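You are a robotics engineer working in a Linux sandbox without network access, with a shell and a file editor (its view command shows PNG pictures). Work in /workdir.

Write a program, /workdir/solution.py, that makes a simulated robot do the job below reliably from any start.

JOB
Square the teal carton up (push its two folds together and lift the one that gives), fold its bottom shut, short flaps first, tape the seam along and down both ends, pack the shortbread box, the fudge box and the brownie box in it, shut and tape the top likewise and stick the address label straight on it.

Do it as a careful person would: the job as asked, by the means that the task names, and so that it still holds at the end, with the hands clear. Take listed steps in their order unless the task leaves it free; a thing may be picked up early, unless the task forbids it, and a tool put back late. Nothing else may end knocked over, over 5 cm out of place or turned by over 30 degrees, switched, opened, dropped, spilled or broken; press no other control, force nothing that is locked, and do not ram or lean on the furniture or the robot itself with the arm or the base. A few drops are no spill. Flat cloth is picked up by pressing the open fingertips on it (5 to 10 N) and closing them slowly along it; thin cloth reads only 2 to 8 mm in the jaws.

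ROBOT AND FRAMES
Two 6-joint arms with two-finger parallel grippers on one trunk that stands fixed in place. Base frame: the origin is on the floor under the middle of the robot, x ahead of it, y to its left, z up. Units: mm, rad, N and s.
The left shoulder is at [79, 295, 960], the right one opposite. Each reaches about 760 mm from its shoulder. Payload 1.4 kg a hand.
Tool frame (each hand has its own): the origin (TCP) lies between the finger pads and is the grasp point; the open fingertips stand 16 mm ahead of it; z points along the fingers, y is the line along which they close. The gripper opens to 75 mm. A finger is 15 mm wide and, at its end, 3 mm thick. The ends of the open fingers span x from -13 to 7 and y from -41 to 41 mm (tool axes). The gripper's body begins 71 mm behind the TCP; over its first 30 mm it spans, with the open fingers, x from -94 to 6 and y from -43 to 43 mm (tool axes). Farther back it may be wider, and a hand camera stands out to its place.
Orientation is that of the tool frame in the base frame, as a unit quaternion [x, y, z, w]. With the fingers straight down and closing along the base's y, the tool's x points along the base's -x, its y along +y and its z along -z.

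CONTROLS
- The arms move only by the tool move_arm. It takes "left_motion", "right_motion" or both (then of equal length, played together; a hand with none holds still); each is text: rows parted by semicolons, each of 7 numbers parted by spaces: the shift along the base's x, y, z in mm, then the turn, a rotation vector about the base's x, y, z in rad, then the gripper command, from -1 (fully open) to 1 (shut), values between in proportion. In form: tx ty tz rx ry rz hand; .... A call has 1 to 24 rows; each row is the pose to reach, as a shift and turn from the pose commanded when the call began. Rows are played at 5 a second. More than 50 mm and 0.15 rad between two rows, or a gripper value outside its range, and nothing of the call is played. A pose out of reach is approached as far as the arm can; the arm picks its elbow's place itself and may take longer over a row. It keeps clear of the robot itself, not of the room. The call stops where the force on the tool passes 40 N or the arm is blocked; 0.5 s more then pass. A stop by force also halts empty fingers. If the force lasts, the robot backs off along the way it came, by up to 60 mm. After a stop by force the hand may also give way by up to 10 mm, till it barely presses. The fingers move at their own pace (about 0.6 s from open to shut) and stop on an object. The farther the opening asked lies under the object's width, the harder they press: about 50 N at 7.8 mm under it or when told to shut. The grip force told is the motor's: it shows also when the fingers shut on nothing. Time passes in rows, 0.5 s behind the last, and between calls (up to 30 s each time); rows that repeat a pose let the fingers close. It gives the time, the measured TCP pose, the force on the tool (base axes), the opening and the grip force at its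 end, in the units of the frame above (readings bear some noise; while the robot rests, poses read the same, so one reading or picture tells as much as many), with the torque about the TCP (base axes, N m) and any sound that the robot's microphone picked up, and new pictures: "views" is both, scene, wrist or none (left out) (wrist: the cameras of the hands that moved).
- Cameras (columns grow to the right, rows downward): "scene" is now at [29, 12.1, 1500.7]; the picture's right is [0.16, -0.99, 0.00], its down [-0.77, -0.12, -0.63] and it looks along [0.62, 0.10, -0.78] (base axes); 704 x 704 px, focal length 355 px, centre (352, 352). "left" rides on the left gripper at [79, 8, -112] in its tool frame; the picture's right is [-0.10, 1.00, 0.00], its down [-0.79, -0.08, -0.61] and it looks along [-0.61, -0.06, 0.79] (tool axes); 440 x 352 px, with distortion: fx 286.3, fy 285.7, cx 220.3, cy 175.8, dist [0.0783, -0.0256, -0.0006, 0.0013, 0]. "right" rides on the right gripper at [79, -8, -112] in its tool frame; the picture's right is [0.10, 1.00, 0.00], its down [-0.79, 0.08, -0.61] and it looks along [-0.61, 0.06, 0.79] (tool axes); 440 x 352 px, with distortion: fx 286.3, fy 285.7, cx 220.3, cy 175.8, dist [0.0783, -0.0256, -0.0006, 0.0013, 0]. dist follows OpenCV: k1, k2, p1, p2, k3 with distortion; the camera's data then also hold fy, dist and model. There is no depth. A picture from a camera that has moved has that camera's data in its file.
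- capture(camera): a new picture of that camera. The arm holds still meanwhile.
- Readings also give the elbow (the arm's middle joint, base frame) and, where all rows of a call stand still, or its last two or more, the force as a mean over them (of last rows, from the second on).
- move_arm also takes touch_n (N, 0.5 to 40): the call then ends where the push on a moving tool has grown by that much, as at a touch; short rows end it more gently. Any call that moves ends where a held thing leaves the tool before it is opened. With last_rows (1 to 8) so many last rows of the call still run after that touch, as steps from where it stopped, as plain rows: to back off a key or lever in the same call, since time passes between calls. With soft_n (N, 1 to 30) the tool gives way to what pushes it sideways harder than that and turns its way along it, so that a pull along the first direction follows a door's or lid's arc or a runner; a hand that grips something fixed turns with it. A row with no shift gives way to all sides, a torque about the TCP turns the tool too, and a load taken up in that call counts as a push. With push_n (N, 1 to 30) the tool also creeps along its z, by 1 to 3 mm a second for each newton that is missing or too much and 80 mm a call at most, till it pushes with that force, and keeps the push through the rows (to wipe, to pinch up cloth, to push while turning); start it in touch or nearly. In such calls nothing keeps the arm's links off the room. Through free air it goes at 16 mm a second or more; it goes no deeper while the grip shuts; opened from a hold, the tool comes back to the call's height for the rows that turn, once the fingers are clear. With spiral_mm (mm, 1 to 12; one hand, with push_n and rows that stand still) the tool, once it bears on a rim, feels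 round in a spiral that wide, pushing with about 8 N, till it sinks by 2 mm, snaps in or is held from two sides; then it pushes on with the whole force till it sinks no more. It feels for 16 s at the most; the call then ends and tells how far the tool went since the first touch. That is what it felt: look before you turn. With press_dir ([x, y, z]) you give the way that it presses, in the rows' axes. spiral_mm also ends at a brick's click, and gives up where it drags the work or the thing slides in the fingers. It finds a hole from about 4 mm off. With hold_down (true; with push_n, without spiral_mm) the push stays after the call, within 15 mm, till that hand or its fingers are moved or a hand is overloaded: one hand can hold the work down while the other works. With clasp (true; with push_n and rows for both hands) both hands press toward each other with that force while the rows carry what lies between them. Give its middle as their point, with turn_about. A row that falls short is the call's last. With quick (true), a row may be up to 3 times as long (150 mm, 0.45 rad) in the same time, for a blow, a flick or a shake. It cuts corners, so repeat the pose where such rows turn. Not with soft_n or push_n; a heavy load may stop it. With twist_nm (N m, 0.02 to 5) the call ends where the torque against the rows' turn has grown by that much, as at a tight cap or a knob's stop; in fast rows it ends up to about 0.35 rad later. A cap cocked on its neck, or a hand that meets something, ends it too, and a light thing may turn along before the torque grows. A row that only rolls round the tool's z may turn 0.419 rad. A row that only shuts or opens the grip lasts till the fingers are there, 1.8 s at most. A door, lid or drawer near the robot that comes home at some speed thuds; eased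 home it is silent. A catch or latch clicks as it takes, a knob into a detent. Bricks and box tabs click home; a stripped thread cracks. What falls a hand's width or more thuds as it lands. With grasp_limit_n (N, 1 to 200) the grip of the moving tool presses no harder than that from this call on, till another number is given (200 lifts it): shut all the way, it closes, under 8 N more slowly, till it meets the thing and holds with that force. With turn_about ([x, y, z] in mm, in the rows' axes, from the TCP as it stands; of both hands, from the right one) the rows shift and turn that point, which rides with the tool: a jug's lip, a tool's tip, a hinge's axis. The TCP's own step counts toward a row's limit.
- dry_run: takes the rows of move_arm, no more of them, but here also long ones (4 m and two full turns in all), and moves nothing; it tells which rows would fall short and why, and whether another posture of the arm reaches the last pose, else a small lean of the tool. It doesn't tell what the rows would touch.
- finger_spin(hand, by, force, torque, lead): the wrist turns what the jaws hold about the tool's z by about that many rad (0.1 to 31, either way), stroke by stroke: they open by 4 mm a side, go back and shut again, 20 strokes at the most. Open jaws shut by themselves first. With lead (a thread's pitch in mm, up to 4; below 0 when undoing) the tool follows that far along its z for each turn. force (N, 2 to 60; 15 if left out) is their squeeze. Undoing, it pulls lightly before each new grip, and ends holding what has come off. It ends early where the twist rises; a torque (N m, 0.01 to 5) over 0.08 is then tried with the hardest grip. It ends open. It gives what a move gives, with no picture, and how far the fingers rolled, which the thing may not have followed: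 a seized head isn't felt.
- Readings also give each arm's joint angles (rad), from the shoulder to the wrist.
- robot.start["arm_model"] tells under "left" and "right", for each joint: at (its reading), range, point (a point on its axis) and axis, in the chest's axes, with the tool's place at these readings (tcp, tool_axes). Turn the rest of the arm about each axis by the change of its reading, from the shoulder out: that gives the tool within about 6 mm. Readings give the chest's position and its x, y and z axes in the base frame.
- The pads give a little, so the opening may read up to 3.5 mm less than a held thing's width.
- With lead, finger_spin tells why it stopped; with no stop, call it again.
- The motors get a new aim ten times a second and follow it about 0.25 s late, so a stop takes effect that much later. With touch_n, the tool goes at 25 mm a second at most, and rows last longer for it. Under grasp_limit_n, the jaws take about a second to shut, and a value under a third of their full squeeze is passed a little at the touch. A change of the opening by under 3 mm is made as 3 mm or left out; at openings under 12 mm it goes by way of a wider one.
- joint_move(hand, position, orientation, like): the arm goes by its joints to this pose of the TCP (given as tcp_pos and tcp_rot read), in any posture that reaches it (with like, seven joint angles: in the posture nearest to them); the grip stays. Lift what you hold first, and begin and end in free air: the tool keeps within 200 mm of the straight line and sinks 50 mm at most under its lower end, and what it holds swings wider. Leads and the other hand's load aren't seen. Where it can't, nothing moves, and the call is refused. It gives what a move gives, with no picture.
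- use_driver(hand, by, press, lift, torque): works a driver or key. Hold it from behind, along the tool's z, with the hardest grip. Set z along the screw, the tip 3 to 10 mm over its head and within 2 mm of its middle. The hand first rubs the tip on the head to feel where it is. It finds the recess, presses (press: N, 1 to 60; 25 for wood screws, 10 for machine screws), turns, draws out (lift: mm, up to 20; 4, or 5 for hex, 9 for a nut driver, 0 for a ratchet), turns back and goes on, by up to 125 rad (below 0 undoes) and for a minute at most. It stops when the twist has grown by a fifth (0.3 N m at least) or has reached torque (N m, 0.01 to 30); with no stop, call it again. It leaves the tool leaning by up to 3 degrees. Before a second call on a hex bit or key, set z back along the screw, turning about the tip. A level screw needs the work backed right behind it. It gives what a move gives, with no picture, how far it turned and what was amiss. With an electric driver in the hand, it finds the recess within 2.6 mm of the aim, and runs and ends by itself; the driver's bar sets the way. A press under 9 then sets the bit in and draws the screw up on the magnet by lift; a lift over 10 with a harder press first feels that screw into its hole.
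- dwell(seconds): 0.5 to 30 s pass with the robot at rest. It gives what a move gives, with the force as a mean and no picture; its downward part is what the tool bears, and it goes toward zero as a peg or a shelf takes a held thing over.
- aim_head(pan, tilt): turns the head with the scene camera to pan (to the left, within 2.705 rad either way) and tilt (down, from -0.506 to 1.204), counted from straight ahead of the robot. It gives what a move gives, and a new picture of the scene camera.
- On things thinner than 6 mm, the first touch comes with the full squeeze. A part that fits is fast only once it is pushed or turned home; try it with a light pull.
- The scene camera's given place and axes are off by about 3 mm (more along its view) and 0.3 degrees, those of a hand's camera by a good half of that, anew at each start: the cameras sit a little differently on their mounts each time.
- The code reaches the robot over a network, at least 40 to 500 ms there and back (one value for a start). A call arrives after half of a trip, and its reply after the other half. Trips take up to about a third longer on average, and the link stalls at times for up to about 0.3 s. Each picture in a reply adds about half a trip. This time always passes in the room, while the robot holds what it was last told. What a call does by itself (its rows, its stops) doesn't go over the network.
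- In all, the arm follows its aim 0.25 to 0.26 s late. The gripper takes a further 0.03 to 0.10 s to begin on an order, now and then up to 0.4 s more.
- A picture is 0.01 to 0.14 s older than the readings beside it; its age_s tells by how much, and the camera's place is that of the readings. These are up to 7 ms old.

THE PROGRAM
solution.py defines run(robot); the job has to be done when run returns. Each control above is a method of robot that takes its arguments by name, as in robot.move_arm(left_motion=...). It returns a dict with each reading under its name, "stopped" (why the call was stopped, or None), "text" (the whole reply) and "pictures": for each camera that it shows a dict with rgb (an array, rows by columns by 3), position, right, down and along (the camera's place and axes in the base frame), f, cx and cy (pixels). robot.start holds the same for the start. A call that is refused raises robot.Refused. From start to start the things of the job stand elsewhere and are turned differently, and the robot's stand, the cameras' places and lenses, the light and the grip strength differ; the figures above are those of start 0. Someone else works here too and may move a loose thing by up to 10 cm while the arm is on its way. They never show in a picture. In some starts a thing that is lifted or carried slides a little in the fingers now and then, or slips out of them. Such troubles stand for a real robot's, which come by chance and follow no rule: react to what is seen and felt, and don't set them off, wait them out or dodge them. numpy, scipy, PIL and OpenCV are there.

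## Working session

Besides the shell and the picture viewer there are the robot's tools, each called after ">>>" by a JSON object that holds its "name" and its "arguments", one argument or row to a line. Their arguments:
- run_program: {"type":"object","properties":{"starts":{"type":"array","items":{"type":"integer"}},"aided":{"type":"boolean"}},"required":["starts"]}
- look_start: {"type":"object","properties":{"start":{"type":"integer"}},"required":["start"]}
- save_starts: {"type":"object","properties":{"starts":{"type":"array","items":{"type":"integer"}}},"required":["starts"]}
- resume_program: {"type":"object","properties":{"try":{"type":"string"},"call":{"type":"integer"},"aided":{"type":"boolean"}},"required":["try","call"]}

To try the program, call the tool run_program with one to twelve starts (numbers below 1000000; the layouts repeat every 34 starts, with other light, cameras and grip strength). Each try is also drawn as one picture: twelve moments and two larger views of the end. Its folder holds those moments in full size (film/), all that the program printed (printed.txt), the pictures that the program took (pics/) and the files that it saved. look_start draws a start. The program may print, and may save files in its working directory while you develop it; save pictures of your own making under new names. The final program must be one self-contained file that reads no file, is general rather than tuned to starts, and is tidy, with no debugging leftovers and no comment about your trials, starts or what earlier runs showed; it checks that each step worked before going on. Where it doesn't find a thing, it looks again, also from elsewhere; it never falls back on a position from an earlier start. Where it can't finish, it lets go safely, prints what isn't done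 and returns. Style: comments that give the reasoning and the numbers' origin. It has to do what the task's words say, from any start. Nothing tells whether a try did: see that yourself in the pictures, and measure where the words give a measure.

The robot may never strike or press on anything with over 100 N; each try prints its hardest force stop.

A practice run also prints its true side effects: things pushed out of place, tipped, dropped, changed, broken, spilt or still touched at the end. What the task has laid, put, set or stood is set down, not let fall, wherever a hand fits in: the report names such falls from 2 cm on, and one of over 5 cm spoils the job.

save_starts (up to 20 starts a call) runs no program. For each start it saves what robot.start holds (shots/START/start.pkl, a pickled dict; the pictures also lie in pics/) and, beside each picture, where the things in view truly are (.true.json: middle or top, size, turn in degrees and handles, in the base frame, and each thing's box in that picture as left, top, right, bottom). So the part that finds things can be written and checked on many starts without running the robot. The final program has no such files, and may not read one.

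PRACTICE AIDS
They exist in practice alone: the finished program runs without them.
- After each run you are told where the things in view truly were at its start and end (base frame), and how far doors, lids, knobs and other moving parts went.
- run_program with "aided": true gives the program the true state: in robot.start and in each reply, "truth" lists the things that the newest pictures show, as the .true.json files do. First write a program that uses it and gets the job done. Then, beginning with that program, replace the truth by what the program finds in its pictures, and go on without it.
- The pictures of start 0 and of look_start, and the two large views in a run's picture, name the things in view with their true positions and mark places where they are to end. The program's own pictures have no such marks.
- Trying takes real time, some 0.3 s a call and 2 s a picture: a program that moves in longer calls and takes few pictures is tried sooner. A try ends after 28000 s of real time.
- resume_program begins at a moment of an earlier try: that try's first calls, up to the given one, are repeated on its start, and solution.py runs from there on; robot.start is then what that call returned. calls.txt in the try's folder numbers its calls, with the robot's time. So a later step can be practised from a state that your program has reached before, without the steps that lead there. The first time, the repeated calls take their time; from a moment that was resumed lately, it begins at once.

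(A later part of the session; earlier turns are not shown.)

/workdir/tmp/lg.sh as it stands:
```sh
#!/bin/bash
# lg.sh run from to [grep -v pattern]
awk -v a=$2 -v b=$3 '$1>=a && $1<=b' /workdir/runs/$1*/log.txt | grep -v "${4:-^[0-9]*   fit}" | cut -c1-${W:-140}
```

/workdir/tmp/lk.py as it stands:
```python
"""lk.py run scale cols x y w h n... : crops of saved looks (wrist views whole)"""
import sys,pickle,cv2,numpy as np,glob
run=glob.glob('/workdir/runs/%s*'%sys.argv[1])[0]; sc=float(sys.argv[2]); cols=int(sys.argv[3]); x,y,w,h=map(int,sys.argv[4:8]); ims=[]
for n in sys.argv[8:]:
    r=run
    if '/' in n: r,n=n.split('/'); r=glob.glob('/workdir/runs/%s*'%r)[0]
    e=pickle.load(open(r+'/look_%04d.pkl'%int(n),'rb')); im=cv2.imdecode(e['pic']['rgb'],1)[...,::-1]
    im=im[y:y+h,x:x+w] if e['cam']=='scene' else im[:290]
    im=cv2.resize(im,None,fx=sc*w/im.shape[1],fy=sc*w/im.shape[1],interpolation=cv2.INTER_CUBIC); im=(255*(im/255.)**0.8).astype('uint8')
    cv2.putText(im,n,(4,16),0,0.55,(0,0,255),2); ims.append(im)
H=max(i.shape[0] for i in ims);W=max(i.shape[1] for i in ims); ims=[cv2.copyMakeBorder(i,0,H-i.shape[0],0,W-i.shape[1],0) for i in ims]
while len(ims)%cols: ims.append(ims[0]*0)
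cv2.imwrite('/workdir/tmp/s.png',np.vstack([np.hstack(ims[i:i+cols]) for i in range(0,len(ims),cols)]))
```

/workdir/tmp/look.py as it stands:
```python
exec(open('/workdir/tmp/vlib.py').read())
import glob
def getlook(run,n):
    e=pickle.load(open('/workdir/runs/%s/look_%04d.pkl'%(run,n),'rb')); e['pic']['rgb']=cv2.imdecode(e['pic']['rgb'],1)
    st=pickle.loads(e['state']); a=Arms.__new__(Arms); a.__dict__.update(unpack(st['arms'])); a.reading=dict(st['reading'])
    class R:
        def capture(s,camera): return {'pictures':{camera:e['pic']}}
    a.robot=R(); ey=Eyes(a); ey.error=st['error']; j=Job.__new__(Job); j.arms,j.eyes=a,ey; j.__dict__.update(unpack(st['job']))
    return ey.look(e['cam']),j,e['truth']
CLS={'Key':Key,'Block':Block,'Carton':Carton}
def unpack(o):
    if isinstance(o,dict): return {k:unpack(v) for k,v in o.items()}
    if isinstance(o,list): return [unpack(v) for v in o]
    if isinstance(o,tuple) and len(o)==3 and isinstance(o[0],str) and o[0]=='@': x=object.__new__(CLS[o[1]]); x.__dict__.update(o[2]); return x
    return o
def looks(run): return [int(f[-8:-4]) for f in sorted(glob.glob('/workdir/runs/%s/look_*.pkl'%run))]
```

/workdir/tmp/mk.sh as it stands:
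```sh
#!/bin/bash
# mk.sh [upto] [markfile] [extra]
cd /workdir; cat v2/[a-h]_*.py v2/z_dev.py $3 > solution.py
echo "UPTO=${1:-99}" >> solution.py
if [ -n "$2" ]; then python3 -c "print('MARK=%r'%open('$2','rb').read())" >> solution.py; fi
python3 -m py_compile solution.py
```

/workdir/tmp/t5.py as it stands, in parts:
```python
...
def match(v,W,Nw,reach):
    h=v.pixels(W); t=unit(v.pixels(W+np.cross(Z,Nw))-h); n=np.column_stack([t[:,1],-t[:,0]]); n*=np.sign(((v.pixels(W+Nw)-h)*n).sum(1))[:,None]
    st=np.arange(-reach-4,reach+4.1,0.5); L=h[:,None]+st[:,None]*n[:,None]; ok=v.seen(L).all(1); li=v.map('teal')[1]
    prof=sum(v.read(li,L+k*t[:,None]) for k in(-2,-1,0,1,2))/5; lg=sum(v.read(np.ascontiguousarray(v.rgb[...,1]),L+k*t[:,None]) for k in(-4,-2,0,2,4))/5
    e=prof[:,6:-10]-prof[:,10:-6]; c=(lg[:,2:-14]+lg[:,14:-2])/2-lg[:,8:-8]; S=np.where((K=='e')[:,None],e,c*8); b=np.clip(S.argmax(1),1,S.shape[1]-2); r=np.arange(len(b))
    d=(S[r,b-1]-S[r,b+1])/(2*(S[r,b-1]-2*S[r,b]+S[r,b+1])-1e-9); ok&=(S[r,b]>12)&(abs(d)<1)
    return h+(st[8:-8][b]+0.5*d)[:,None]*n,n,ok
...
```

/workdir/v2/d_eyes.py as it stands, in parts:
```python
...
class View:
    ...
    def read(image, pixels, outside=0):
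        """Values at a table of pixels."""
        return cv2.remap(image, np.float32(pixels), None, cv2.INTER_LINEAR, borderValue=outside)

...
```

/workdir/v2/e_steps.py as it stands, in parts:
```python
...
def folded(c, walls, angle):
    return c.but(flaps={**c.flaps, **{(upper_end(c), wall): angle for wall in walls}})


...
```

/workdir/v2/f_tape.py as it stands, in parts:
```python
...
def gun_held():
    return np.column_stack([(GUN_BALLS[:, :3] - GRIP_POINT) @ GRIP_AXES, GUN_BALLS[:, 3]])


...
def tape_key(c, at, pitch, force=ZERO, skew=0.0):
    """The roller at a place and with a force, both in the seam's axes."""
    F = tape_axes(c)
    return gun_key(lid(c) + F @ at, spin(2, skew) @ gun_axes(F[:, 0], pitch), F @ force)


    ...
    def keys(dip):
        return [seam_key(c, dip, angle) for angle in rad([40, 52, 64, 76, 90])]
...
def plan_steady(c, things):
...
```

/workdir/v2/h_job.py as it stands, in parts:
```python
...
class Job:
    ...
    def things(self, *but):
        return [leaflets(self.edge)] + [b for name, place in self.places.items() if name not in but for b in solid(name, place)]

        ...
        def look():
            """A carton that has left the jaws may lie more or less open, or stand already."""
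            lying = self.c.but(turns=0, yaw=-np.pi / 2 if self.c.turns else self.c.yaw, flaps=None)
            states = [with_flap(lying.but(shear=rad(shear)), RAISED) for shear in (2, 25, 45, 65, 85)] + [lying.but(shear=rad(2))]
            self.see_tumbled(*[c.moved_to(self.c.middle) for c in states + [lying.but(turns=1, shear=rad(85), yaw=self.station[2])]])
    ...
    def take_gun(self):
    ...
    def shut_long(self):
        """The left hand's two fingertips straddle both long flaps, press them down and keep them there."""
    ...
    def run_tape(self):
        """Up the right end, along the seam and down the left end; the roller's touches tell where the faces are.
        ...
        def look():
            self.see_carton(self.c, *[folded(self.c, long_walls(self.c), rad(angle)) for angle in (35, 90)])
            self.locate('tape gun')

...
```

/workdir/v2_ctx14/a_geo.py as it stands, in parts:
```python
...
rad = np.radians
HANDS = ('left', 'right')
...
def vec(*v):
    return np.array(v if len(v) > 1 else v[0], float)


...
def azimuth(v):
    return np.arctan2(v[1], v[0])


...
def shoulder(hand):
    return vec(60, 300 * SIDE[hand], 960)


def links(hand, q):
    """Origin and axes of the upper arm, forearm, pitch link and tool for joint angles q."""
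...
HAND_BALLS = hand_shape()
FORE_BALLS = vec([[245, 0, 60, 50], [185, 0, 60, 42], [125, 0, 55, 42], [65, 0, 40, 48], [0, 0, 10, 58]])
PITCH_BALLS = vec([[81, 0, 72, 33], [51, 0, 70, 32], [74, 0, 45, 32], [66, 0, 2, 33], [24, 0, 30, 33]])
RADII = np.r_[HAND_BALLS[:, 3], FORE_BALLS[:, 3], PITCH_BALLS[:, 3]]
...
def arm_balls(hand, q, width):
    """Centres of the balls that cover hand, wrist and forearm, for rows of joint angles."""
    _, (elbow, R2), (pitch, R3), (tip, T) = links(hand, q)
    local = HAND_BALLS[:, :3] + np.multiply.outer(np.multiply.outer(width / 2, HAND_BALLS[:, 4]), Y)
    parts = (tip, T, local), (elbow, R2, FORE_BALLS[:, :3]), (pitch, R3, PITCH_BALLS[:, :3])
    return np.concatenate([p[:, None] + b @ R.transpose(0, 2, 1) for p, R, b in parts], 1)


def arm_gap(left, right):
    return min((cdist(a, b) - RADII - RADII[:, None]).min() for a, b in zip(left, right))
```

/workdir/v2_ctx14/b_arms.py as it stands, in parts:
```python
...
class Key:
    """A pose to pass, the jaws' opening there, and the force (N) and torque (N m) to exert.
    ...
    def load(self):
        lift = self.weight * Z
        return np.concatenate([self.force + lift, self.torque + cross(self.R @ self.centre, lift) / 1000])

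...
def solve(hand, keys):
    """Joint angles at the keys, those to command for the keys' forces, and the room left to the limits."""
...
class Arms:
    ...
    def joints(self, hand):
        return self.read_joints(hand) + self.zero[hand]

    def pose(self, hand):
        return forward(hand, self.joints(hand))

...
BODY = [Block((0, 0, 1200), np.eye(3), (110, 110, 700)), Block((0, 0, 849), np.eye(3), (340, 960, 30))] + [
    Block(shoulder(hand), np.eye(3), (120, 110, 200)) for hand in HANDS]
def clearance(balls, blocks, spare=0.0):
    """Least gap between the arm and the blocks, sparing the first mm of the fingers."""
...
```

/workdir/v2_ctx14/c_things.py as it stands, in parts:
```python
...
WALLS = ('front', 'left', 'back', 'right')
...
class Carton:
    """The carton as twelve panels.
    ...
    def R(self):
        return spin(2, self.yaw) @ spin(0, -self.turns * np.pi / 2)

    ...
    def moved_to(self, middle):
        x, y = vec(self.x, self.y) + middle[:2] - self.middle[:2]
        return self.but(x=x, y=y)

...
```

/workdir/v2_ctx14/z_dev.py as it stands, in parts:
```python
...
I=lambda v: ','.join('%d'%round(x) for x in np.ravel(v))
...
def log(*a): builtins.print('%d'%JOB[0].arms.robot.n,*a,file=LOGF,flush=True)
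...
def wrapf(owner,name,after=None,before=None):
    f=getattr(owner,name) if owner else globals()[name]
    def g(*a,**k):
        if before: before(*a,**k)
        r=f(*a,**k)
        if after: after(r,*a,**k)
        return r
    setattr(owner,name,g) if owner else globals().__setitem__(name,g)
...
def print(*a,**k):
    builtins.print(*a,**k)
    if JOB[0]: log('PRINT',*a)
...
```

>>> {"name": "resume_program", "arguments": {
  "try": "094_start37",
  "call": 230,
  "aided": true
}}

```text
start 37: the program ran to its end; ended at 808 s after 72 calls; force stops 0; side effects: none; picture: runs/098_start37/film.png
truly, at the start (base frame, mm): teal carton middle [375.0, -205.0, 742.0], turned -90.0 degrees; shortbread box middle [281.0, -4.0, 759.0], turned 100.0 degrees; teal carton inside top [330.0, -205.0, 818.0], turned -90.0 degrees; fudge box middle [406.0, -51.0, 756.0], turned -8.0 degrees; brownie box middle [560.0, -170.0, 758.0], turned -90.0 degrees; address label middle [493.0, 45.0, 815.0], turned -90.0 degrees; swirl lollipop middle [348.0, 318.0, 779.0], turned -90.0 degrees; swirl lollipop middle [348.0, 258.0, 779.0], turned -90.0 degrees; teal carton front bottom flap middle [286.0, -205.0, 742.0], turned to 0.0 degrees (shut 90.0, open 0.0); peppermint stick middle [301.0, 258.0, 772.0], turned 0.0 degrees; teal carton left bottom flap middle [290.0, -175.0, 748.0], turned to 0.0 degrees (shut 90.0, open 0.0); teal carton back bottom flap middle [286.0, -355.0, 751.0], turned to 0.0 degrees (shut 90.0, open 0.0); gingerbread roof middle [455.0, 324.0, 792.0], turned 0.0 degrees; teal carton left wall middle [375.0, -175.0, 748.0], turned to 2.0 degrees (shut 90.0, open 0.0); teal carton back wall middle [375.0, -355.0, 751.0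], turned to 178.0 degrees (shut 90.0, open 0.0); gingerbread roof middle [455.0, 280.0, 792.0], turned 0.0 degrees
truly, at the end (base frame, mm): teal carton middle [554.0, -122.0, 866.0], turned 123.0 degrees; teal carton inside top [490.0, -164.0, 911.0], turned 123.0 degrees; red tape gun middle [351.0, -557.0, 769.0], turned 34.0 degrees
truly, parts that move: teal carton front bottom flap turns from 90 (shut) to 0 (open) degrees: 0 at the start, 0 to 90.3 on the way, 90.2 at the end; teal carton left bottom flap turns from 90 (shut) to 0 (open) degrees: 0 at the start, 0 to 90.1 on the way, 89.9 at the end; teal carton back bottom flap turns from 90 (shut) to 0 (open) degrees: 0 at the start, 0 to 90.3 on the way, 90.2 at the end; teal carton left wall turns from 90 (shut) to 0 (open) degrees: 2 at the start, 2 to 90.1 on the way, 90 at the end; teal carton back wall turns from 90 (shut) to 0 (open) degrees: 178 at the start, 89.9 to 178 on the way, 90 at the end; teal carton back top flap turns from 90 (shut) to 0 (open) degrees: 1 at the start, 1 to 1.4 on the way, 1.4 at the end; window handle turns from 0 (shut) to 90 (open) degrees: 0 at the start, 0 to 0 on the way, 0 at the end; teal carton right bottom flap turns from 90 (shut) to 0 (open) degrees: 86.2 at the start, 86.2 to 90.1 on the way, 89.9 at the end
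```

```bash
cd /workdir; W=210 tmp/lg.sh 098_start37 245 420 XXX
```

```text
245   hold tape gun 21.9
245 SHUT_LONG
248   carton 15 0.89 489,-165 y-56 t1 s90 f42,90,41,90 true 488,-165 y-57 t1 s90 f43,86,41,86
252   carton 25 0.86 487,-160 y-56 t1 s90 f90,90,90,90 true 488,-164 y-57 t1 s90 f90,90,90,90
252   carton 25 0.74 487,-160 y-56 t1 s90 f39,90,90,90 true 488,-164 y-57 t1 s90 f90,90,90,90
252   carton 25 0.78 487,-159 y-56 t1 s90 f90,90,40,90 true 488,-164 y-57 t1 s90 f90,90,90,90
253   seam tip -9,11,-7 34.0 33.5
253 RUN_TAPE
254   roll -135,-50,85 -139,-1,-51
255   roll -126,-50,85 -125,0,-51
256   roll -120,-50,85 -113,2,-50  rip
257   roll -113,-25,85 -114,0,-25  rip
258   roll -113,-2,85 -104,-1,3
259   roll -114,-2,85 -112,0,5
260   roll -113,18,85 -110,0,20
261   roll -97,18,86 -100,0,20
262   roll -97,12,86 -96,6,7  rip
263   roll -97,12,86 -95,3,6
264   roll -75,12,95 -79,2,6  rip
265   roll -45,12,105 -47,-1,7  rip
266    plan_steady 19,50,159,22,32,66,44,208,110,116,25,8
269   roll 0,12,118 -1,0,7  rip
270   roll 40,12,132 39,0,8  rip, rip
271   roll 75,12,146 74,-1,8  rip
272   roll 103,12,146 101,1,9  rip
273   roll 105,10,146 104,-1,12
276   roll 131,10,146 129,-2,20
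277   roll 131,-14,146 139,-15,7
278   roll 127,-14,146 122,1,-6
279   roll 122,-14,146 120,0,-9
280   roll 122,-34,146 122,-6,-24
281   roll 122,-52,146 119,4,-59  snap, rip
282   roll 122,-52,138 117,9,-76
283   roll 122,-52,130 118,-2,-67
284   roll 122,-52,122 124,-12,-57
285   roll 122,-52,114 126,-13,-49
286   roll 122,-52,106 127,-13,-42
287    ! None heard: snap
287   roll 132,-50,114 141,9,-62  snap
288   roll 160,-50,114 163,15,-73
289   roll 160,60,110 162,8,35
290   roll -200,70,80 -199,7,48
292 LET_GO
293 PUT_BACK right
299 strip good True
301   carton 30 0.79 488,-160 y-56 t1 s90 f90,90,90,90 true 490,-165 y-56 t1 s90 f90,90,90,90
301 taped True 0,100 0,100 0,100
301 PRINT
```

View /workdir/runs/098_start37/film.png

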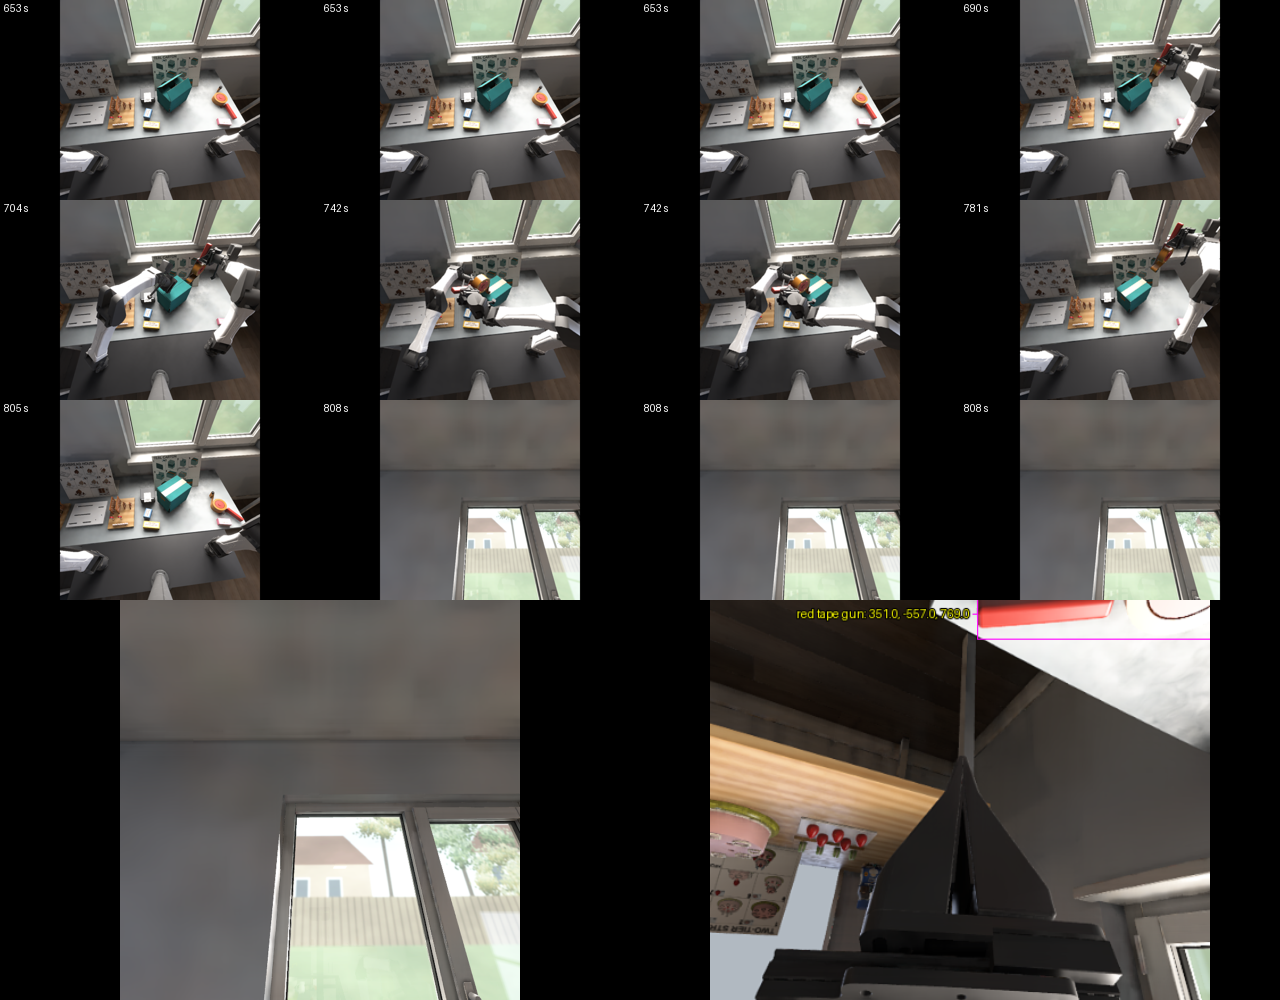

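```bash
cd /workdir; python3 tmp/lk.py 098_start37 3 2 220 200 220 190 301; cp tmp/s.png tmp/s2.png;  python3 tmp/lk.py 098_start37 1 3 0 0 440 352 248 253; grep -h "snap" runs/094_*/log.txt | grep roll | cut -c1-80
```

```text
259   roll 113,-48,130 110,1,-49  snap
298   roll -105,12,86 -105,1,11  snap, rip
322   roll 103,-46,114 61,-6,-47  snap
380   roll 123,-17,146 154,-3,-81  snap
481   roll 123,-18,146 158,-16,-66  snap
324   roll 111,-47,130 109,0,-48  snap
312   roll 107,-49,130 106,-3,-46  snap
646   roll 112,-48,130 111,-1,-45  snap
263   roll 114,-48,130 113,0,-49  snap
471   roll 113,-49,130 112,-1,-46  snap
255   roll 108,-47,130 105,0,-48  snap
507   roll 109,-47,130 109,0,-47  snap
282   roll 112,-47,130 112,1,-50  snap
483   roll 114,-47,138 113,0,-51  snap, rip
486   roll 160,60,110 161,-1,56  snap
315   roll 117,-47,130 114,1,-46  rip, snap
370   roll 112,-47,122 106,-5,-46  snap
424   roll 110,-46,130 105,-1,-46  snap
482   roll 123,-24,146 142,17,-92  snap
```

View /workdir/tmp/s2.png

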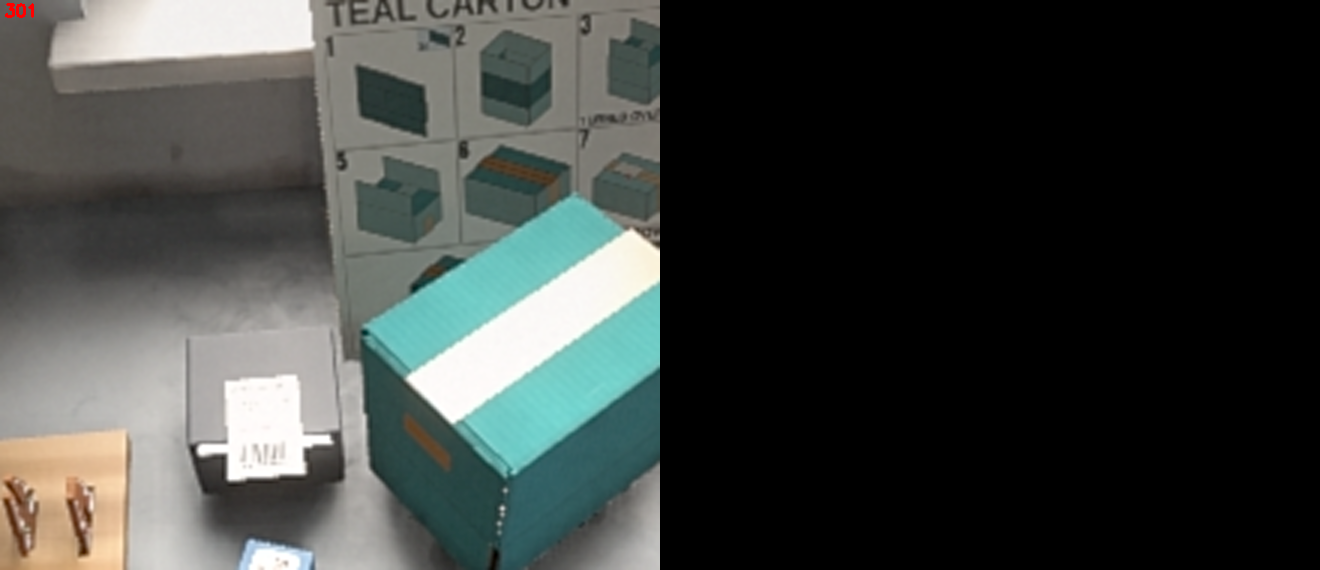

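View /workdir/tmp/s.png

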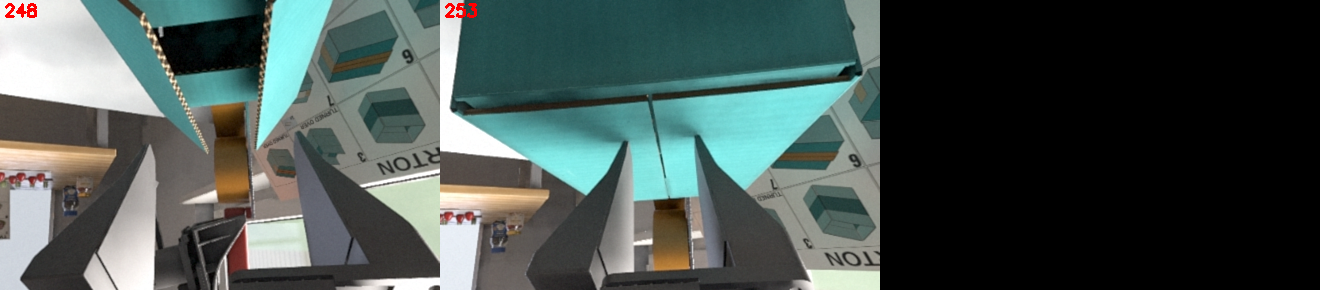

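```bash
cd /workdir; for r in 54 58 60 43 35 73; do echo "-- $r"; grep -h " roll " runs/094_start$r/log.txt | awk '{print $3,$4,$5,$6}' | grep -A11 "^75,12,146" | head -25 | tr '\n' '|'; echo; done; sed -n 272,290p runs/098_start37/calls.txt; head -5 runs/098_start37/calls.txt; python3 tmp/lk.py 094_start54 3 2 220 200 220 190 275 483
```

```text
-- 54
75,12,146 75,0,11 rip |94,12,146 96,-1,11 rip |96,14,146 95,0,14  |122,14,146 129,-3,16  |122,-10,146 125,0,-9  |118,-10,146 114,3,-10 rip |114,-10,146 113,0,-9  |114,-30,146 113,-2,-29 rip |114,-48,146 113,-1,-47 rip |114,-48,138 112,0,-50  |114,-48,130 113,0,-49 snap |124,-50,138 125,0,-52  |--|75,12,146 73,-3,10 rip, rip|94,12,146 94,-4,11 rip |96,13,146 99,-3,17  |122,13,146 123,3,10  |122,-11,146 125,-1,-12  |118,-11,146 113,5,-10 rip |113,-11,146 112,-1,-10  |113,-31,146 112,-4,-30 rip |113,-49,146 113,-2,-48 rip |113,-49,138 112,-1,-48  |113,-49,130 112,-1,-46 snap |123,-50,138 123,2,-50  |
-- 58
75,12,146 73,-1,13 rip |96,12,146 97,-1,12 rip |98,15,146 100,-1,16  |124,15,146 127,-2,18  |124,-9,146 126,-1,-7  |120,-9,146 109,6,-9 rip |108,-9,146 107,-3,-8  |108,-29,146 108,-3,-26 rip |108,-47,146 108,-2,-45 rip |108,-47,138 107,1,-48  |108,-47,130 105,0,-48 snap |118,-50,138 120,1,-53  |--|75,12,146 72,0,12 rip |94,12,146 94,-1,12 rip |96,15,146 99,-3,20  |122,15,146 123,-2,18  |122,-9,146 123,-2,-7  |118,-9,146 110,6,-9 rip |109,-9,146 108,-2,-9  |109,-29,146 109,-5,-26 rip |109,-47,146 110,-1,-43 rip |109,-47,138 109,2,-47  |109,-47,130 109,0,-47 snap |119,-50,138 120,1,-52  |
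-- 60
75,12,146 76,-2,13 rip |98,12,146 97,-2,13 rip |100,15,146 103,-1,17  |126,15,146 129,-1,16  |126,-9,146 129,-2,-7  |122,-9,146 113,4,-8 rip |112,-9,146 112,-2,-6  |112,-29,146 111,-2,-26 rip |112,-47,146 112,-2,-45 rip |112,-47,138 111,3,-52  |112,-47,130 112,1,-50 snap |122,-50,138 123,0,-56  |--|75,12,146 74,1,13 rip |97,12,146 96,1,13 rip |99,15,146 102,-2,18  |125,15,146 128,-3,19  |125,-9,146 127,-1,-8  |121,-9,146 114,4,-8 rip |114,-9,146 113,-1,-5  |114,-29,146 114,-1,-29 rip |114,-47,146 114,-1,-46 rip |114,-47,138 113,0,-51 snap, rip|124,-50,146 126,-1,-56  |160,-50,146 160,-1,-55  |
-- 43
75,12,146 75,1,11 rip, rip|88,12,146 89,-3,12 rip |90,13,146 92,-2,17  |116,13,146 117,0,13  |116,-11,146 118,-1,-8  |112,-11,146 107,4,-11 rip |107,-11,146 105,0,-9  |107,-31,146 106,-2,-29 rip |107,-49,146 106,-1,-47 rip |107,-49,138 106,-1,-48  |107,-49,130 106,-3,-46 snap |117,-50,138 118,2,-51  |--|75,12,146 74,2,11 rip |90,12,146 92,-1,12 rip |92,14,146 94,-3,20  |118,14,146 121,-2,17  |118,-10,146 121,-2,-9  |114,-10,146 112,4,-9 rip |112,-10,146 112,-1,-10  |112,-30,146 112,-3,-27 rip |112,-48,146 112,-2,-45 rip |112,-48,138 111,0,-47  |112,-48,130 111,-1,-45 snap |122,-50,138 122,3,-52  |
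-- 35
75,12,146 75,0,12 rip |92,12,146 92,1,12 rip |94,15,146 95,-2,18  |120,15,146 125,-2,17  |120,-9,146 122,-1,-9  |116,-9,146 111,3,-8  |111,-9,146 109,0,-8 rip |111,-29,146 110,-3,-28 rip |111,-47,146 110,-2,-45 rip |111,-47,138 109,1,-49  |111,-47,130 109,0,-48 snap |121,-50,138 124,-1,-51  |
-- 73
75,12,146 74,-2,13 rip, rip|99,12,146 101,1,13 rip |101,15,146 103,-1,19  |127,15,146 130,0,14  |127,-9,146 130,-2,-6  |123,-9,146 117,5,-9 rip |117,-9,146 115,1,-6  |117,-29,146 115,-3,-27  |117,-47,146 116,-3,-45  |117,-47,138 116,1,-46  |117,-47,130 114,1,-46 rip, snap|127,-50,138 127,-1,-51  |--|75,12,146 76,-1,13 rip |100,12,146 112,6,-16 rip |102,15,146 108,-4,5  |128,15,146 115,6,11  |128,-9,146 133,-4,-3  |124,-9,146 112,3,-3  |112,-9,146 104,1,-5  |112,-29,146 104,-2,-25  |112,-47,146 104,-1,-46  |112,-47,138 104,-1,-49  |112,-47,130 103,-1,-48  |112,-47,122 106,-5,-46 snap |
272 743.5 s move_arm
273 744.6 s move_arm
274 746.0 s move_arm
275 746.9 s move_arm
276 747.8 s move_arm
277 749.3 s move_arm
278 750.6 s move_arm
279 751.5 s move_arm
280 752.9 s move_arm
281 754.1 s move_arm
282 756.1 s move_arm
283 758.0 s move_arm
284 759.9 s move_arm
285 761.8 s move_arm
286 763.8 s move_arm
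287 765.6 s move_arm
288 767.2 s move_arm
289 769.5 s move_arm
290 774.0 s move_arm
1 1.3 s aim_head
2 4.5 s move_arm
3 4.7 s capture
4 13.2 s move_arm
5 14.7 s move_arm
```

View /workdir/tmp/s.png

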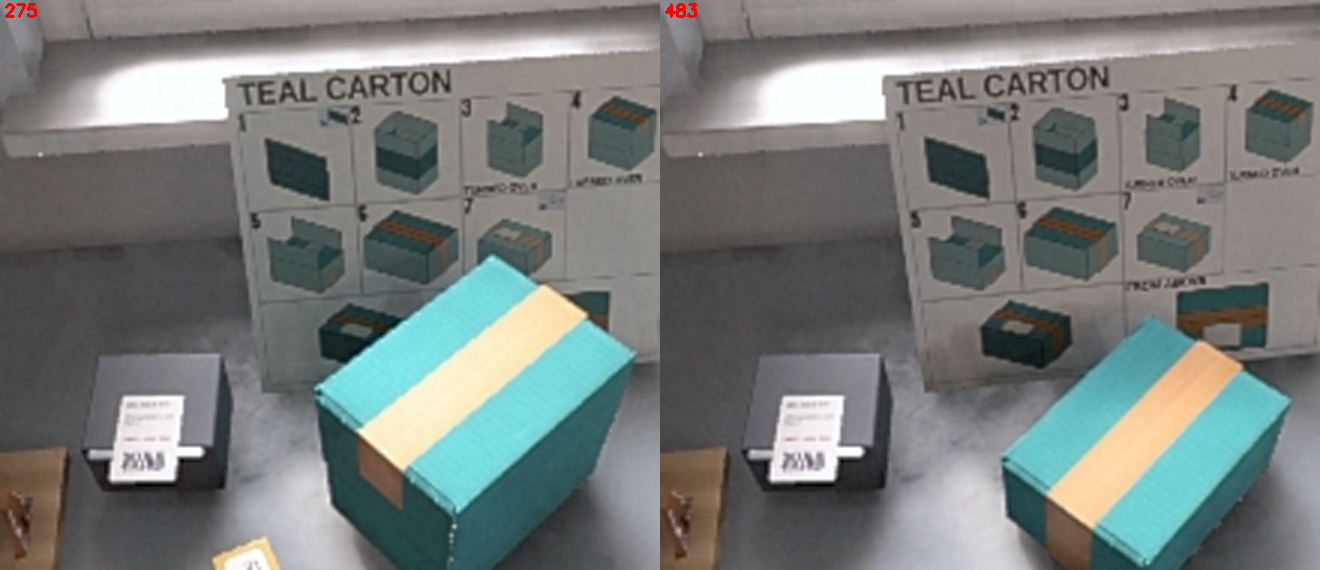

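```bash
cd /workdir; cat > tmp/x1.py <<'E'
def prelude(job):
    self=job; arms=job.arms
    self.take_gun()
    self.shut_long()
    def after(r,arms,*a,**k):
        if arms.robot.n>269:
            t=[l for l in arms.reading['text'].splitlines() if not re.match(r'(left|right)_|chest|head|clock',l)]
            g={h:arm_balls(h,arms.joints(h)[None],np.zeros(1)) for h in HANDS}
            k=Key(*arms.pose('right')); gun=gun_held(); D=cdist(k.p + gun[:, :3] @ k.R.T, g['left'][0]) - RADII - gun[:, 3:]; i,j=np.unravel_index(D.argmin(),D.shape)
            log('     gap %d gun %d(%d,%d) body %d'%(arm_gap(g['left'],g['right']),D.min(),i,j-len(HAND_BALLS),clearance(g['right'],BODY)),'L',I(arms.pose('left')[0]-arms.goal['left'].p),'dq',I(1000*(solve('right',[arms.goal['right']])[0][0]-arms.joints('right'))),'|'.join(t)[:150])
    wrapf(Arms,'move',after)
    self.run_tape()
E
tmp/mk.sh 4 runs/094_start37/mark_4.pkl tmp/x1.py
```

```text
(no output)
```

>>> {"name": "resume_program", "arguments": {
  "try": "094_start37",
  "call": 230,
  "aided": true
}}

```text
start 37: the program ran to its end; ended at 798 s after 66 calls; force stops 0; side effects: none; picture: runs/099_start37/film.png
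truly, at the start (base frame, mm): teal carton middle [375.0, -205.0, 742.0], turned -90.0 degrees; shortbread box middle [281.0, -4.0, 759.0], turned 100.0 degrees; teal carton inside top [330.0, -205.0, 818.0], turned -90.0 degrees; fudge box middle [406.0, -51.0, 756.0], turned -8.0 degrees; brownie box middle [560.0, -170.0, 758.0], turned -90.0 degrees; address label middle [493.0, 45.0, 815.0], turned -90.0 degrees; swirl lollipop middle [348.0, 318.0, 779.0], turned -90.0 degrees; swirl lollipop middle [348.0, 258.0, 779.0], turned -90.0 degrees; teal carton front bottom flap middle [286.0, -205.0, 742.0], turned to 0.0 degrees (shut 90.0, open 0.0); peppermint stick middle [301.0, 258.0, 772.0], turned 0.0 degrees; teal carton left bottom flap middle [290.0, -175.0, 748.0], turned to 0.0 degrees (shut 90.0, open 0.0); teal carton back bottom flap middle [286.0, -355.0, 751.0], turned to 0.0 degrees (shut 90.0, open 0.0); gingerbread roof middle [455.0, 324.0, 792.0], turned 0.0 degrees; teal carton left wall middle [375.0, -175.0, 748.0], turned to 2.0 degrees (shut 90.0, open 0.0); teal carton back wall middle [375.0, -355.0, 751.0], turned to 178.0 degrees (shut 90.0, open 0.0); gingerbread roof middle [455.0, 280.0, 792.0], turned 0.0 degrees
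truly, at the end (base frame, mm): teal carton inside top [487.0, -164.0, 911.0], turned 122.0 degrees; fudge box middle [241.0, -521.0, 756.0], turned -100.0 degrees; red tape gun middle [361.0, -563.0, 769.0], turned 34.0 degrees; teal carton back wall middle [422.0, -205.0, 866.0], turned to 90.1 degrees (shut 90.0, open 0.0); teal carton left wall middle [544.0, -254.0, 866.0], turned to 89.9 degrees (shut 90.0, open 0.0); teal carton left bottom flap middle [524.0, -222.0, 913.0], turned to 90.0 degrees (shut 90.0, open 0.0); teal carton left top flap middle [544.0, -254.0, 782.0], turned to 0.5 degrees (shut 90.0, open 0.0); teal carton back bottom flap middle [454.0, -185.0, 917.0], turned to 90.2 degrees (shut 90.0, open 0.0)
truly, parts that move: teal carton front bottom flap turns from 90 (shut) to 0 (open) degrees: 0 at the start, 0 to 90.3 on the way, 90.3 at the end; teal carton left bottom flap turns from 90 (shut) to 0 (open) degrees: 0 at the start, 0 to 90.2 on the way, 90 at the end; teal carton back bottom flap turns from 90 (shut) to 0 (open) degrees: 0 at the start, 0 to 90.3 on the way, 90.2 at the end; teal carton left wall turns from 90 (shut) to 0 (open) degrees: 2 at the start, 2 to 90.1 on the way, 89.9 at the end; teal carton back wall turns from 90 (shut) to 0 (open) degrees: 178 at the start, 89.9 to 178 on the way, 90.1 at the end; teal carton back top flap turns from 90 (shut) to 0 (open) degrees: 1 at the start, 1 to 2.1 on the way, 1.4 at the end; window handle turns from 0 (shut) to 90 (open) degrees: 0 at the start, 0 to 0 on the way, 0 at the end; teal carton right bottom flap turns from 90 (shut) to 0 (open) degrees: 86.2 at the start, 86.2 to 90.2 on the way, 90 at the end
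```

```bash
cd /workdir; W=230 tmp/lg.sh 099_start37 265 290 XXX
```

```text
265    plan_steady 19,49,159,22,32,66,44,208,110,116,25,8
268   roll 0,12,118 0,-1,7  rip
269   roll 40,12,132 39,-1,8  rip, rip
270      gap 49 gun 18(4,-61) body 73 L -1,-1,-8 dq 7,-3,-5,-8,7,-4 right joints allow a turn about the tool's z of: [2.793, -1.047]|heard: rip
270   roll 75,12,146 74,-1,8  rip
271      gap 46 gun 23(4,-60) body 60 L -1,-1,-8 dq 15,3,-7,3,26,-21 right joints allow a turn about the tool's z of: [2.793, -1.222]|heard: rip
271   roll 102,12,146 99,2,8  rip
272      gap 45 gun 22(11,-2) body 58 L -1,-1,-8 dq 9,12,0,0,16,-12 right joints allow a turn about the tool's z of: [2.967, -1.047]
272   roll 104,11,146 105,-3,14
274      gap 47 gun 23(0,4) body 45 L -1,-1,-7 dq 14,10,13,28,40,-7 right joints allow a turn about the tool's z of: [2.967, -1.047]|the left forearm leant on something, up to 4 N
275      gap 47 gun 23(0,4) body 45 L -1,-1,-7 dq 14,10,13,28,39,-7 right joints allow a turn about the tool's z of: [2.967, -1.047]
275   roll 130,11,146 129,-4,21
276      gap 47 gun 18(12,-2) body 43 L -1,-1,-7 dq 13,28,25,88,40,-4 right joints allow a turn about the tool's z of: [2.967, -1.047]|the left forearm leant on something, up to 4 N
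276   roll 130,-13,146 139,-14,6
277      gap 58 gun 28(0,4) body 40 L -1,-1,-7 dq 14,33,7,87,57,18 right joints allow a turn about the tool's z of: [2.967, -1.047]|the left forearm leant on something, up to 6 N
277   roll 126,-13,146 120,2,-7
278      gap 58 gun 28(0,4) body 42 L -1,-1,-7 dq 5,35,21,68,55,18 right joints allow a turn about the tool's z of: [2.967, -1.047]|the left forearm leant on something, up to 6 N
278   roll 120,-13,146 119,-1,-7
279      gap 60 gun 30(0,4) body 43 L 0,0,-7 dq 10,41,14,132,64,25 right joints allow a turn about the tool's z of: [2.967, -1.047]|the left forearm leant on something, up to 7 N
279   roll 120,-33,146 119,-6,-24
280      gap 62 gun 28(0,4) body 42 L 1,0,-7 dq 11,20,12,90,56,12 right joints allow a turn about the tool's z of: [2.967, -1.047]|the left forearm leant on something, up to 9 N|heard: snap, rip
280   roll 120,-51,146 118,3,-56  snap, rip
281      gap 60 gun 40(0,4) body 56 L 1,0,-7 dq 5,1,1,-1,7,8 right joints allow a turn about the tool's z of: [2.793, -1.222]
281   roll 120,-51,138 116,9,-76
282    ! None heard: snap
282      gap 50 gun 35(10,-2) body 75 L 1,0,-7 dq 0,9,7,11,-3,36 right joints allow a turn about the tool's z of: [2.793, -1.222]|heard: snap
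282   roll 120,-51,130 118,-3,-66  snap
283      gap 57 gun 37(0,4) body 54 L 1,0,-8 dq 18,9,-5,11,37,-23 right joints allow a turn about the tool's z of: [2.793, -1.222]|the left forearm leant on something, up to 5 N
283   roll 130,-50,138 122,9,-75
284      gap 59 gun 32(0,4) body 48 L 6,5,-8 dq 39,20,-27,27,123,-38 right joints allow a turn about the tool's z of: [2.793, -1.222]|the left forearm leant on something, up to 11 N
284   roll 160,-50,138 129,19,-76
285      gap 106 gun 37(6,-2) body 110 L 3,2,-8 dq 2,7,-7,11,0,0 right joints allow a turn about the tool's z of: [2.269, -1.745]|the left forearm leant on something, up to 11 N
285   roll 160,60,110 161,-13,36
286      gap 391 gun 269(4,-63) body 103 L 3,2,-7 dq 6,3,-3,7,-5,2 right joints allow a turn about the tool's z of: [2.094, -1.92]
286   roll -200,70,80 -202,-3,45
287      gap 372 gun 261(4,-63) body 103 L 2,-4,4 dq 8,2,2,3,-5,2 left joints allow a turn about the tool's z of: [0.175, -1.047]
288      gap 572 gun 799(5,4) body 103 L -1,2,-3 dq 8,2,4,3,-5,2 left joints allow a turn about the tool's z of: [2.094, -2.094]
288 LET_GO
289      gap 572 gun 800(5,4) body 103 L -2,2,-3 dq 9,0,4,3,-5,2 right joints allow a turn about the tool's z of: [2.094, -1.92]
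289 PUT_BACK right
```

```bash
cd /workdir; export OMP_NUM_THREADS=1; cat > tmp/t1.py <<'E'
exec(open('/workdir/tmp/look.py').read())
v,j,T=getlook('094_start37',252); c=folded(j.c,WALLS,np.pi/2)
key,m=plan_steady(c,j.things('tape gun')); q=solve('left',[key])[0][0]; _,(elbow,R2),_,_=links('left',q); print(I(m),I(elbow))
for x,z,p,s in ((104,11,146,0),(129,21,146,3),(139,6,146,3),(119,-24,146,3),(118,-56,146,3),(116,-76,138,3),(122,-75,138,3),(129,-76,138,3)):
    k=tape_key(c,vec(x,0,z),rad(p),skew=rad(s)); g=gun_held(); B=k.p+g[:,:3]@k.R.T; print(x,z,I((B[0]-elbow)@R2),I((B[1]-elbow)@R2))
print(open('shots/0/start.pkl','rb') and pickle.load(open('shots/0/start.pkl','rb'))['arm_model']['left'].keys())
E
python3 tmp/t1.py; python3 tmp/lk.py 094_start37 2 1 0 150 500 300 252
```

```text
53,78,186,19,32,65,47,208,110,116,19,9 276,208,1113
104 11 67,-87,29 93,-100,23
129 21 39,-83,26 65,-95,21
139 6 38,-77,9 64,-90,3
119 -24 66,-88,-11 92,-100,-16
118 -56 80,-89,-39 107,-101,-45
116 -76 100,-103,-21 126,-114,-30
122 -75 95,-100,-22 121,-111,-32
129 -76 90,-96,-25 116,-107,-35
dict_keys(['at', 'range', 'point', 'axis', 'slides', 'tcp', 'tool_axes'])
```

```bash
cd /workdir; ls runs/099_start37/film; python3 - <<'E'
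from PIL import Image
import glob
fs=sorted(glob.glob('/workdir/runs/099_start37/film/*'))
ims=[Image.open(f) for f in fs]; print([i.size for i in ims])
out=Image.new('RGB',(1400,700))
for k,i in enumerate((5,6)):
    w=ims[i].size[0]; out.paste(ims[i].crop((int(w*.1),int(w*.25),int(w*.7),int(w*.85))).resize((700,700),Image.LANCZOS),(700*k,0))
out.save('/workdir/tmp/s2.png')
E
```

```text
00_653s.png
01_653s.png
02_653s.png
03_690s.png
04_703s.png
05_703s.png
06_742s.png
07_742s.png
08_784s.png
09_798s.png
10_798s.png
11_798s.png
[(640, 400), (640, 400), (640, 400), (640, 400), (640, 400), (640, 400), (640, 400), (640, 400), (640, 400), (640, 400), (640, 400), (640, 400)]
```

View /workdir/tmp/s2.png

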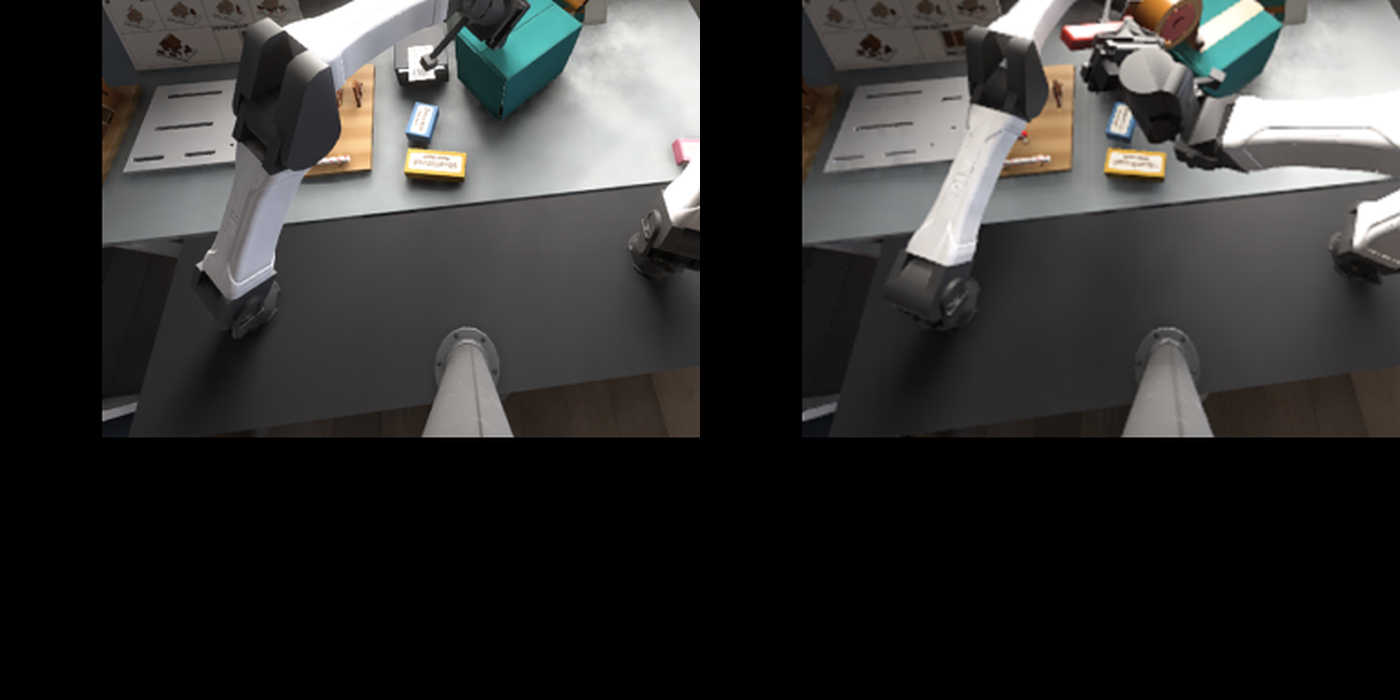

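```bash
cd /workdir; export OMP_NUM_THREADS=1; sed -i 's/\[65, 0, 40, 48\], \[0, 0, 10, 58\]\]/[65, 0, 40, 56], [0, 0, 10, 85]]/' v2/a_geo.py; cat tmp/vlib.py | head -20; cat > tmp/t1.py <<'E'
exec(open('/workdir/tmp/look.py').read())
import sys
t=int(sys.argv[1])
for x,y in ((462,-130),(470,-160),(491,-130),(510,-130),(470,-80),(450,-150)):
    yaw0=azimuth(vec(x,y,0)-shoulder('left')-60*Y); print(t,x,y,int(np.degrees(yaw0)),end=': ')
    for d in (-5,-2,1,4,7):
        c=folded(Carton(0,0,yaw0+rad(d),t,np.pi/2).moved_to(vec(x,y)),WALLS,np.pi/2)
        key,m=plan_steady(c,[]); print('%+d[%s]'%(d,I(m[[0,3,5,6,10,11]])),end=' ',flush=True)
    print()
E
(python3 tmp/t1.py 1 > tmp/o1.txt &  python3 tmp/t1.py 3 > tmp/o3.txt; wait); cat tmp/o1.txt tmp/o3.txt
```

```text
exec(open('/workdir/tmp/lib2.py').read()); exec(open('/workdir/v2/x_dev.py').read())
def load(d):
    D=pickle.load(open(d+'/data.pkl','rb'))
    for e in D: e['pic']['rgb']=cv2.imdecode(e['pic']['rgb'],1); e['T']={t['name']:t for t in e['truth'] or []}
    return D
def given(p): return vec(p['position']),axes(vec(p['along']),x=vec(p['right']))
def draw(v,parts,reach=3,sc=2,box=None):
    im=cv2.resize(np.uint8(np.clip(v.rgb*np.where(v.hidden[...,None],0.5,1),0,255))[...,::-1].copy(),None,fx=sc,fy=sc,interpolation=cv2.INTER_CUBIC)
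    o,l,n,px,f=v.edges(parts,reach); h=v.pixels(places(parts,o,l)); P=lambda p: tuple(np.int32((p+0.5)*sc*16-8).tolist())
    for a,b,g in zip(h,px,f):
        if g: cv2.line(im,P(a),P(b),(0,255,255),1,16,4)
        cv2.circle(im,P(a),16,(255,0,255) if g else (0,0,255),-1,16,4)
    return im if box is None else im[int(box[1]*sc):int(box[3]*sc),int(box[0]*sc):int(box[2]*sc)]
def sheet(ims,cols,out='/workdir/tmp/s.png'):
    H=max(i.shape[0] for i in ims);W=max(i.shape[1] for i in ims); ims=[cv2.copyMakeBorder(i,0,H-i.shape[0],0,W-i.shape[1],0) for i in ims]
    while len(ims)%cols: ims.append(ims[0]*0)
    cv2.imwrite(out,np.vstack([np.hstack(ims[i:i+cols]) for i in range(0,len(ims),cols)]))
class Replay:
    "arms stand-in for a saved picture"
    def __init__(s): s.zero={h:np.zeros(6) for h in HANDS}; s.robot=s
1 462 -130 -50: -5[65,29,67,23,1,7] -2[66,28,67,18,13,14] +1[67,24,64,10,25,24] +4[57,30,58,6,37,30] +7[56,30,51,8,52,37] 
1 470 -160 -51: -5[81,21,67,34,3,3] -2[68,28,64,26,14,13] +1[68,24,58,21,25,24] +4[58,30,50,21,37,31] +7[60,30,43,27,52,37] 
1 491 -130 -48: -5[78,22,67,39,1,3] -2[70,28,65,36,14,13] +1[65,26,63,29,24,23] +4[58,30,56,26,36,29] +7[57,30,49,29,52,38] 
1 510 -130 -47: -5[66,28,66,50,-1,0] -2[68,29,64,48,13,12] +1[69,25,62,42,24,22] +4[59,30,56,40,36,30] +7[63,30,49,43,50,36] 
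1 470 -80 -47: -5[69,28,71,19,0,6] -2[67,27,70,16,11,14] +1[65,24,67,11,21,23] +4[55,30,64,5,33,29] +7[54,31,62,1,46,35] 
1 450 -150 -52: -5[66,29,63,21,1,6] -2[65,29,66,13,13,14] +1[66,24,62,5,25,24] +4[60,29,54,3,38,31] +7[56,30,47,9,53,38] 
3 462 -130 -50: -5[60,28,39,16,13,17] -2[54,29,35,18,23,28] +1[50,30,30,10,34,36] +4[53,32,25,6,44,40] +7[58,34,21,8,53,43] 
3 470 -160 -51: -5[62,27,34,28,13,18] -2[58,28,30,26,22,26] +1[53,30,25,21,34,34] +4[56,30,21,21,47,38] +7[59,33,16,27,54,42] 
3 491 -130 -48: -5[69,21,37,25,12,20] -2[56,29,32,30,21,26] +1[53,30,27,29,33,34] +4[55,30,23,26,46,38] +7[59,33,19,29,53,42] 
3 510 -130 -47: -5[70,21,36,31,12,19] -2[57,29,31,36,20,26] +1[57,28,27,42,34,32] +4[59,29,22,40,44,37] +7[64,33,18,43,51,40] 
3 470 -80 -47: -5[57,28,45,2,14,18] -2[51,29,40,7,23,28] +1[48,30,36,11,35,37] +4[54,33,31,5,44,39] +7[55,33,26,1,56,44] 
3 450 -150 -52: -5[61,28,38,19,13,17] -2[55,29,33,13,24,27] +1[51,30,28,5,35,35] +4[53,32,24,3,44,39] +7[58,34,19,9,53,43] 
```

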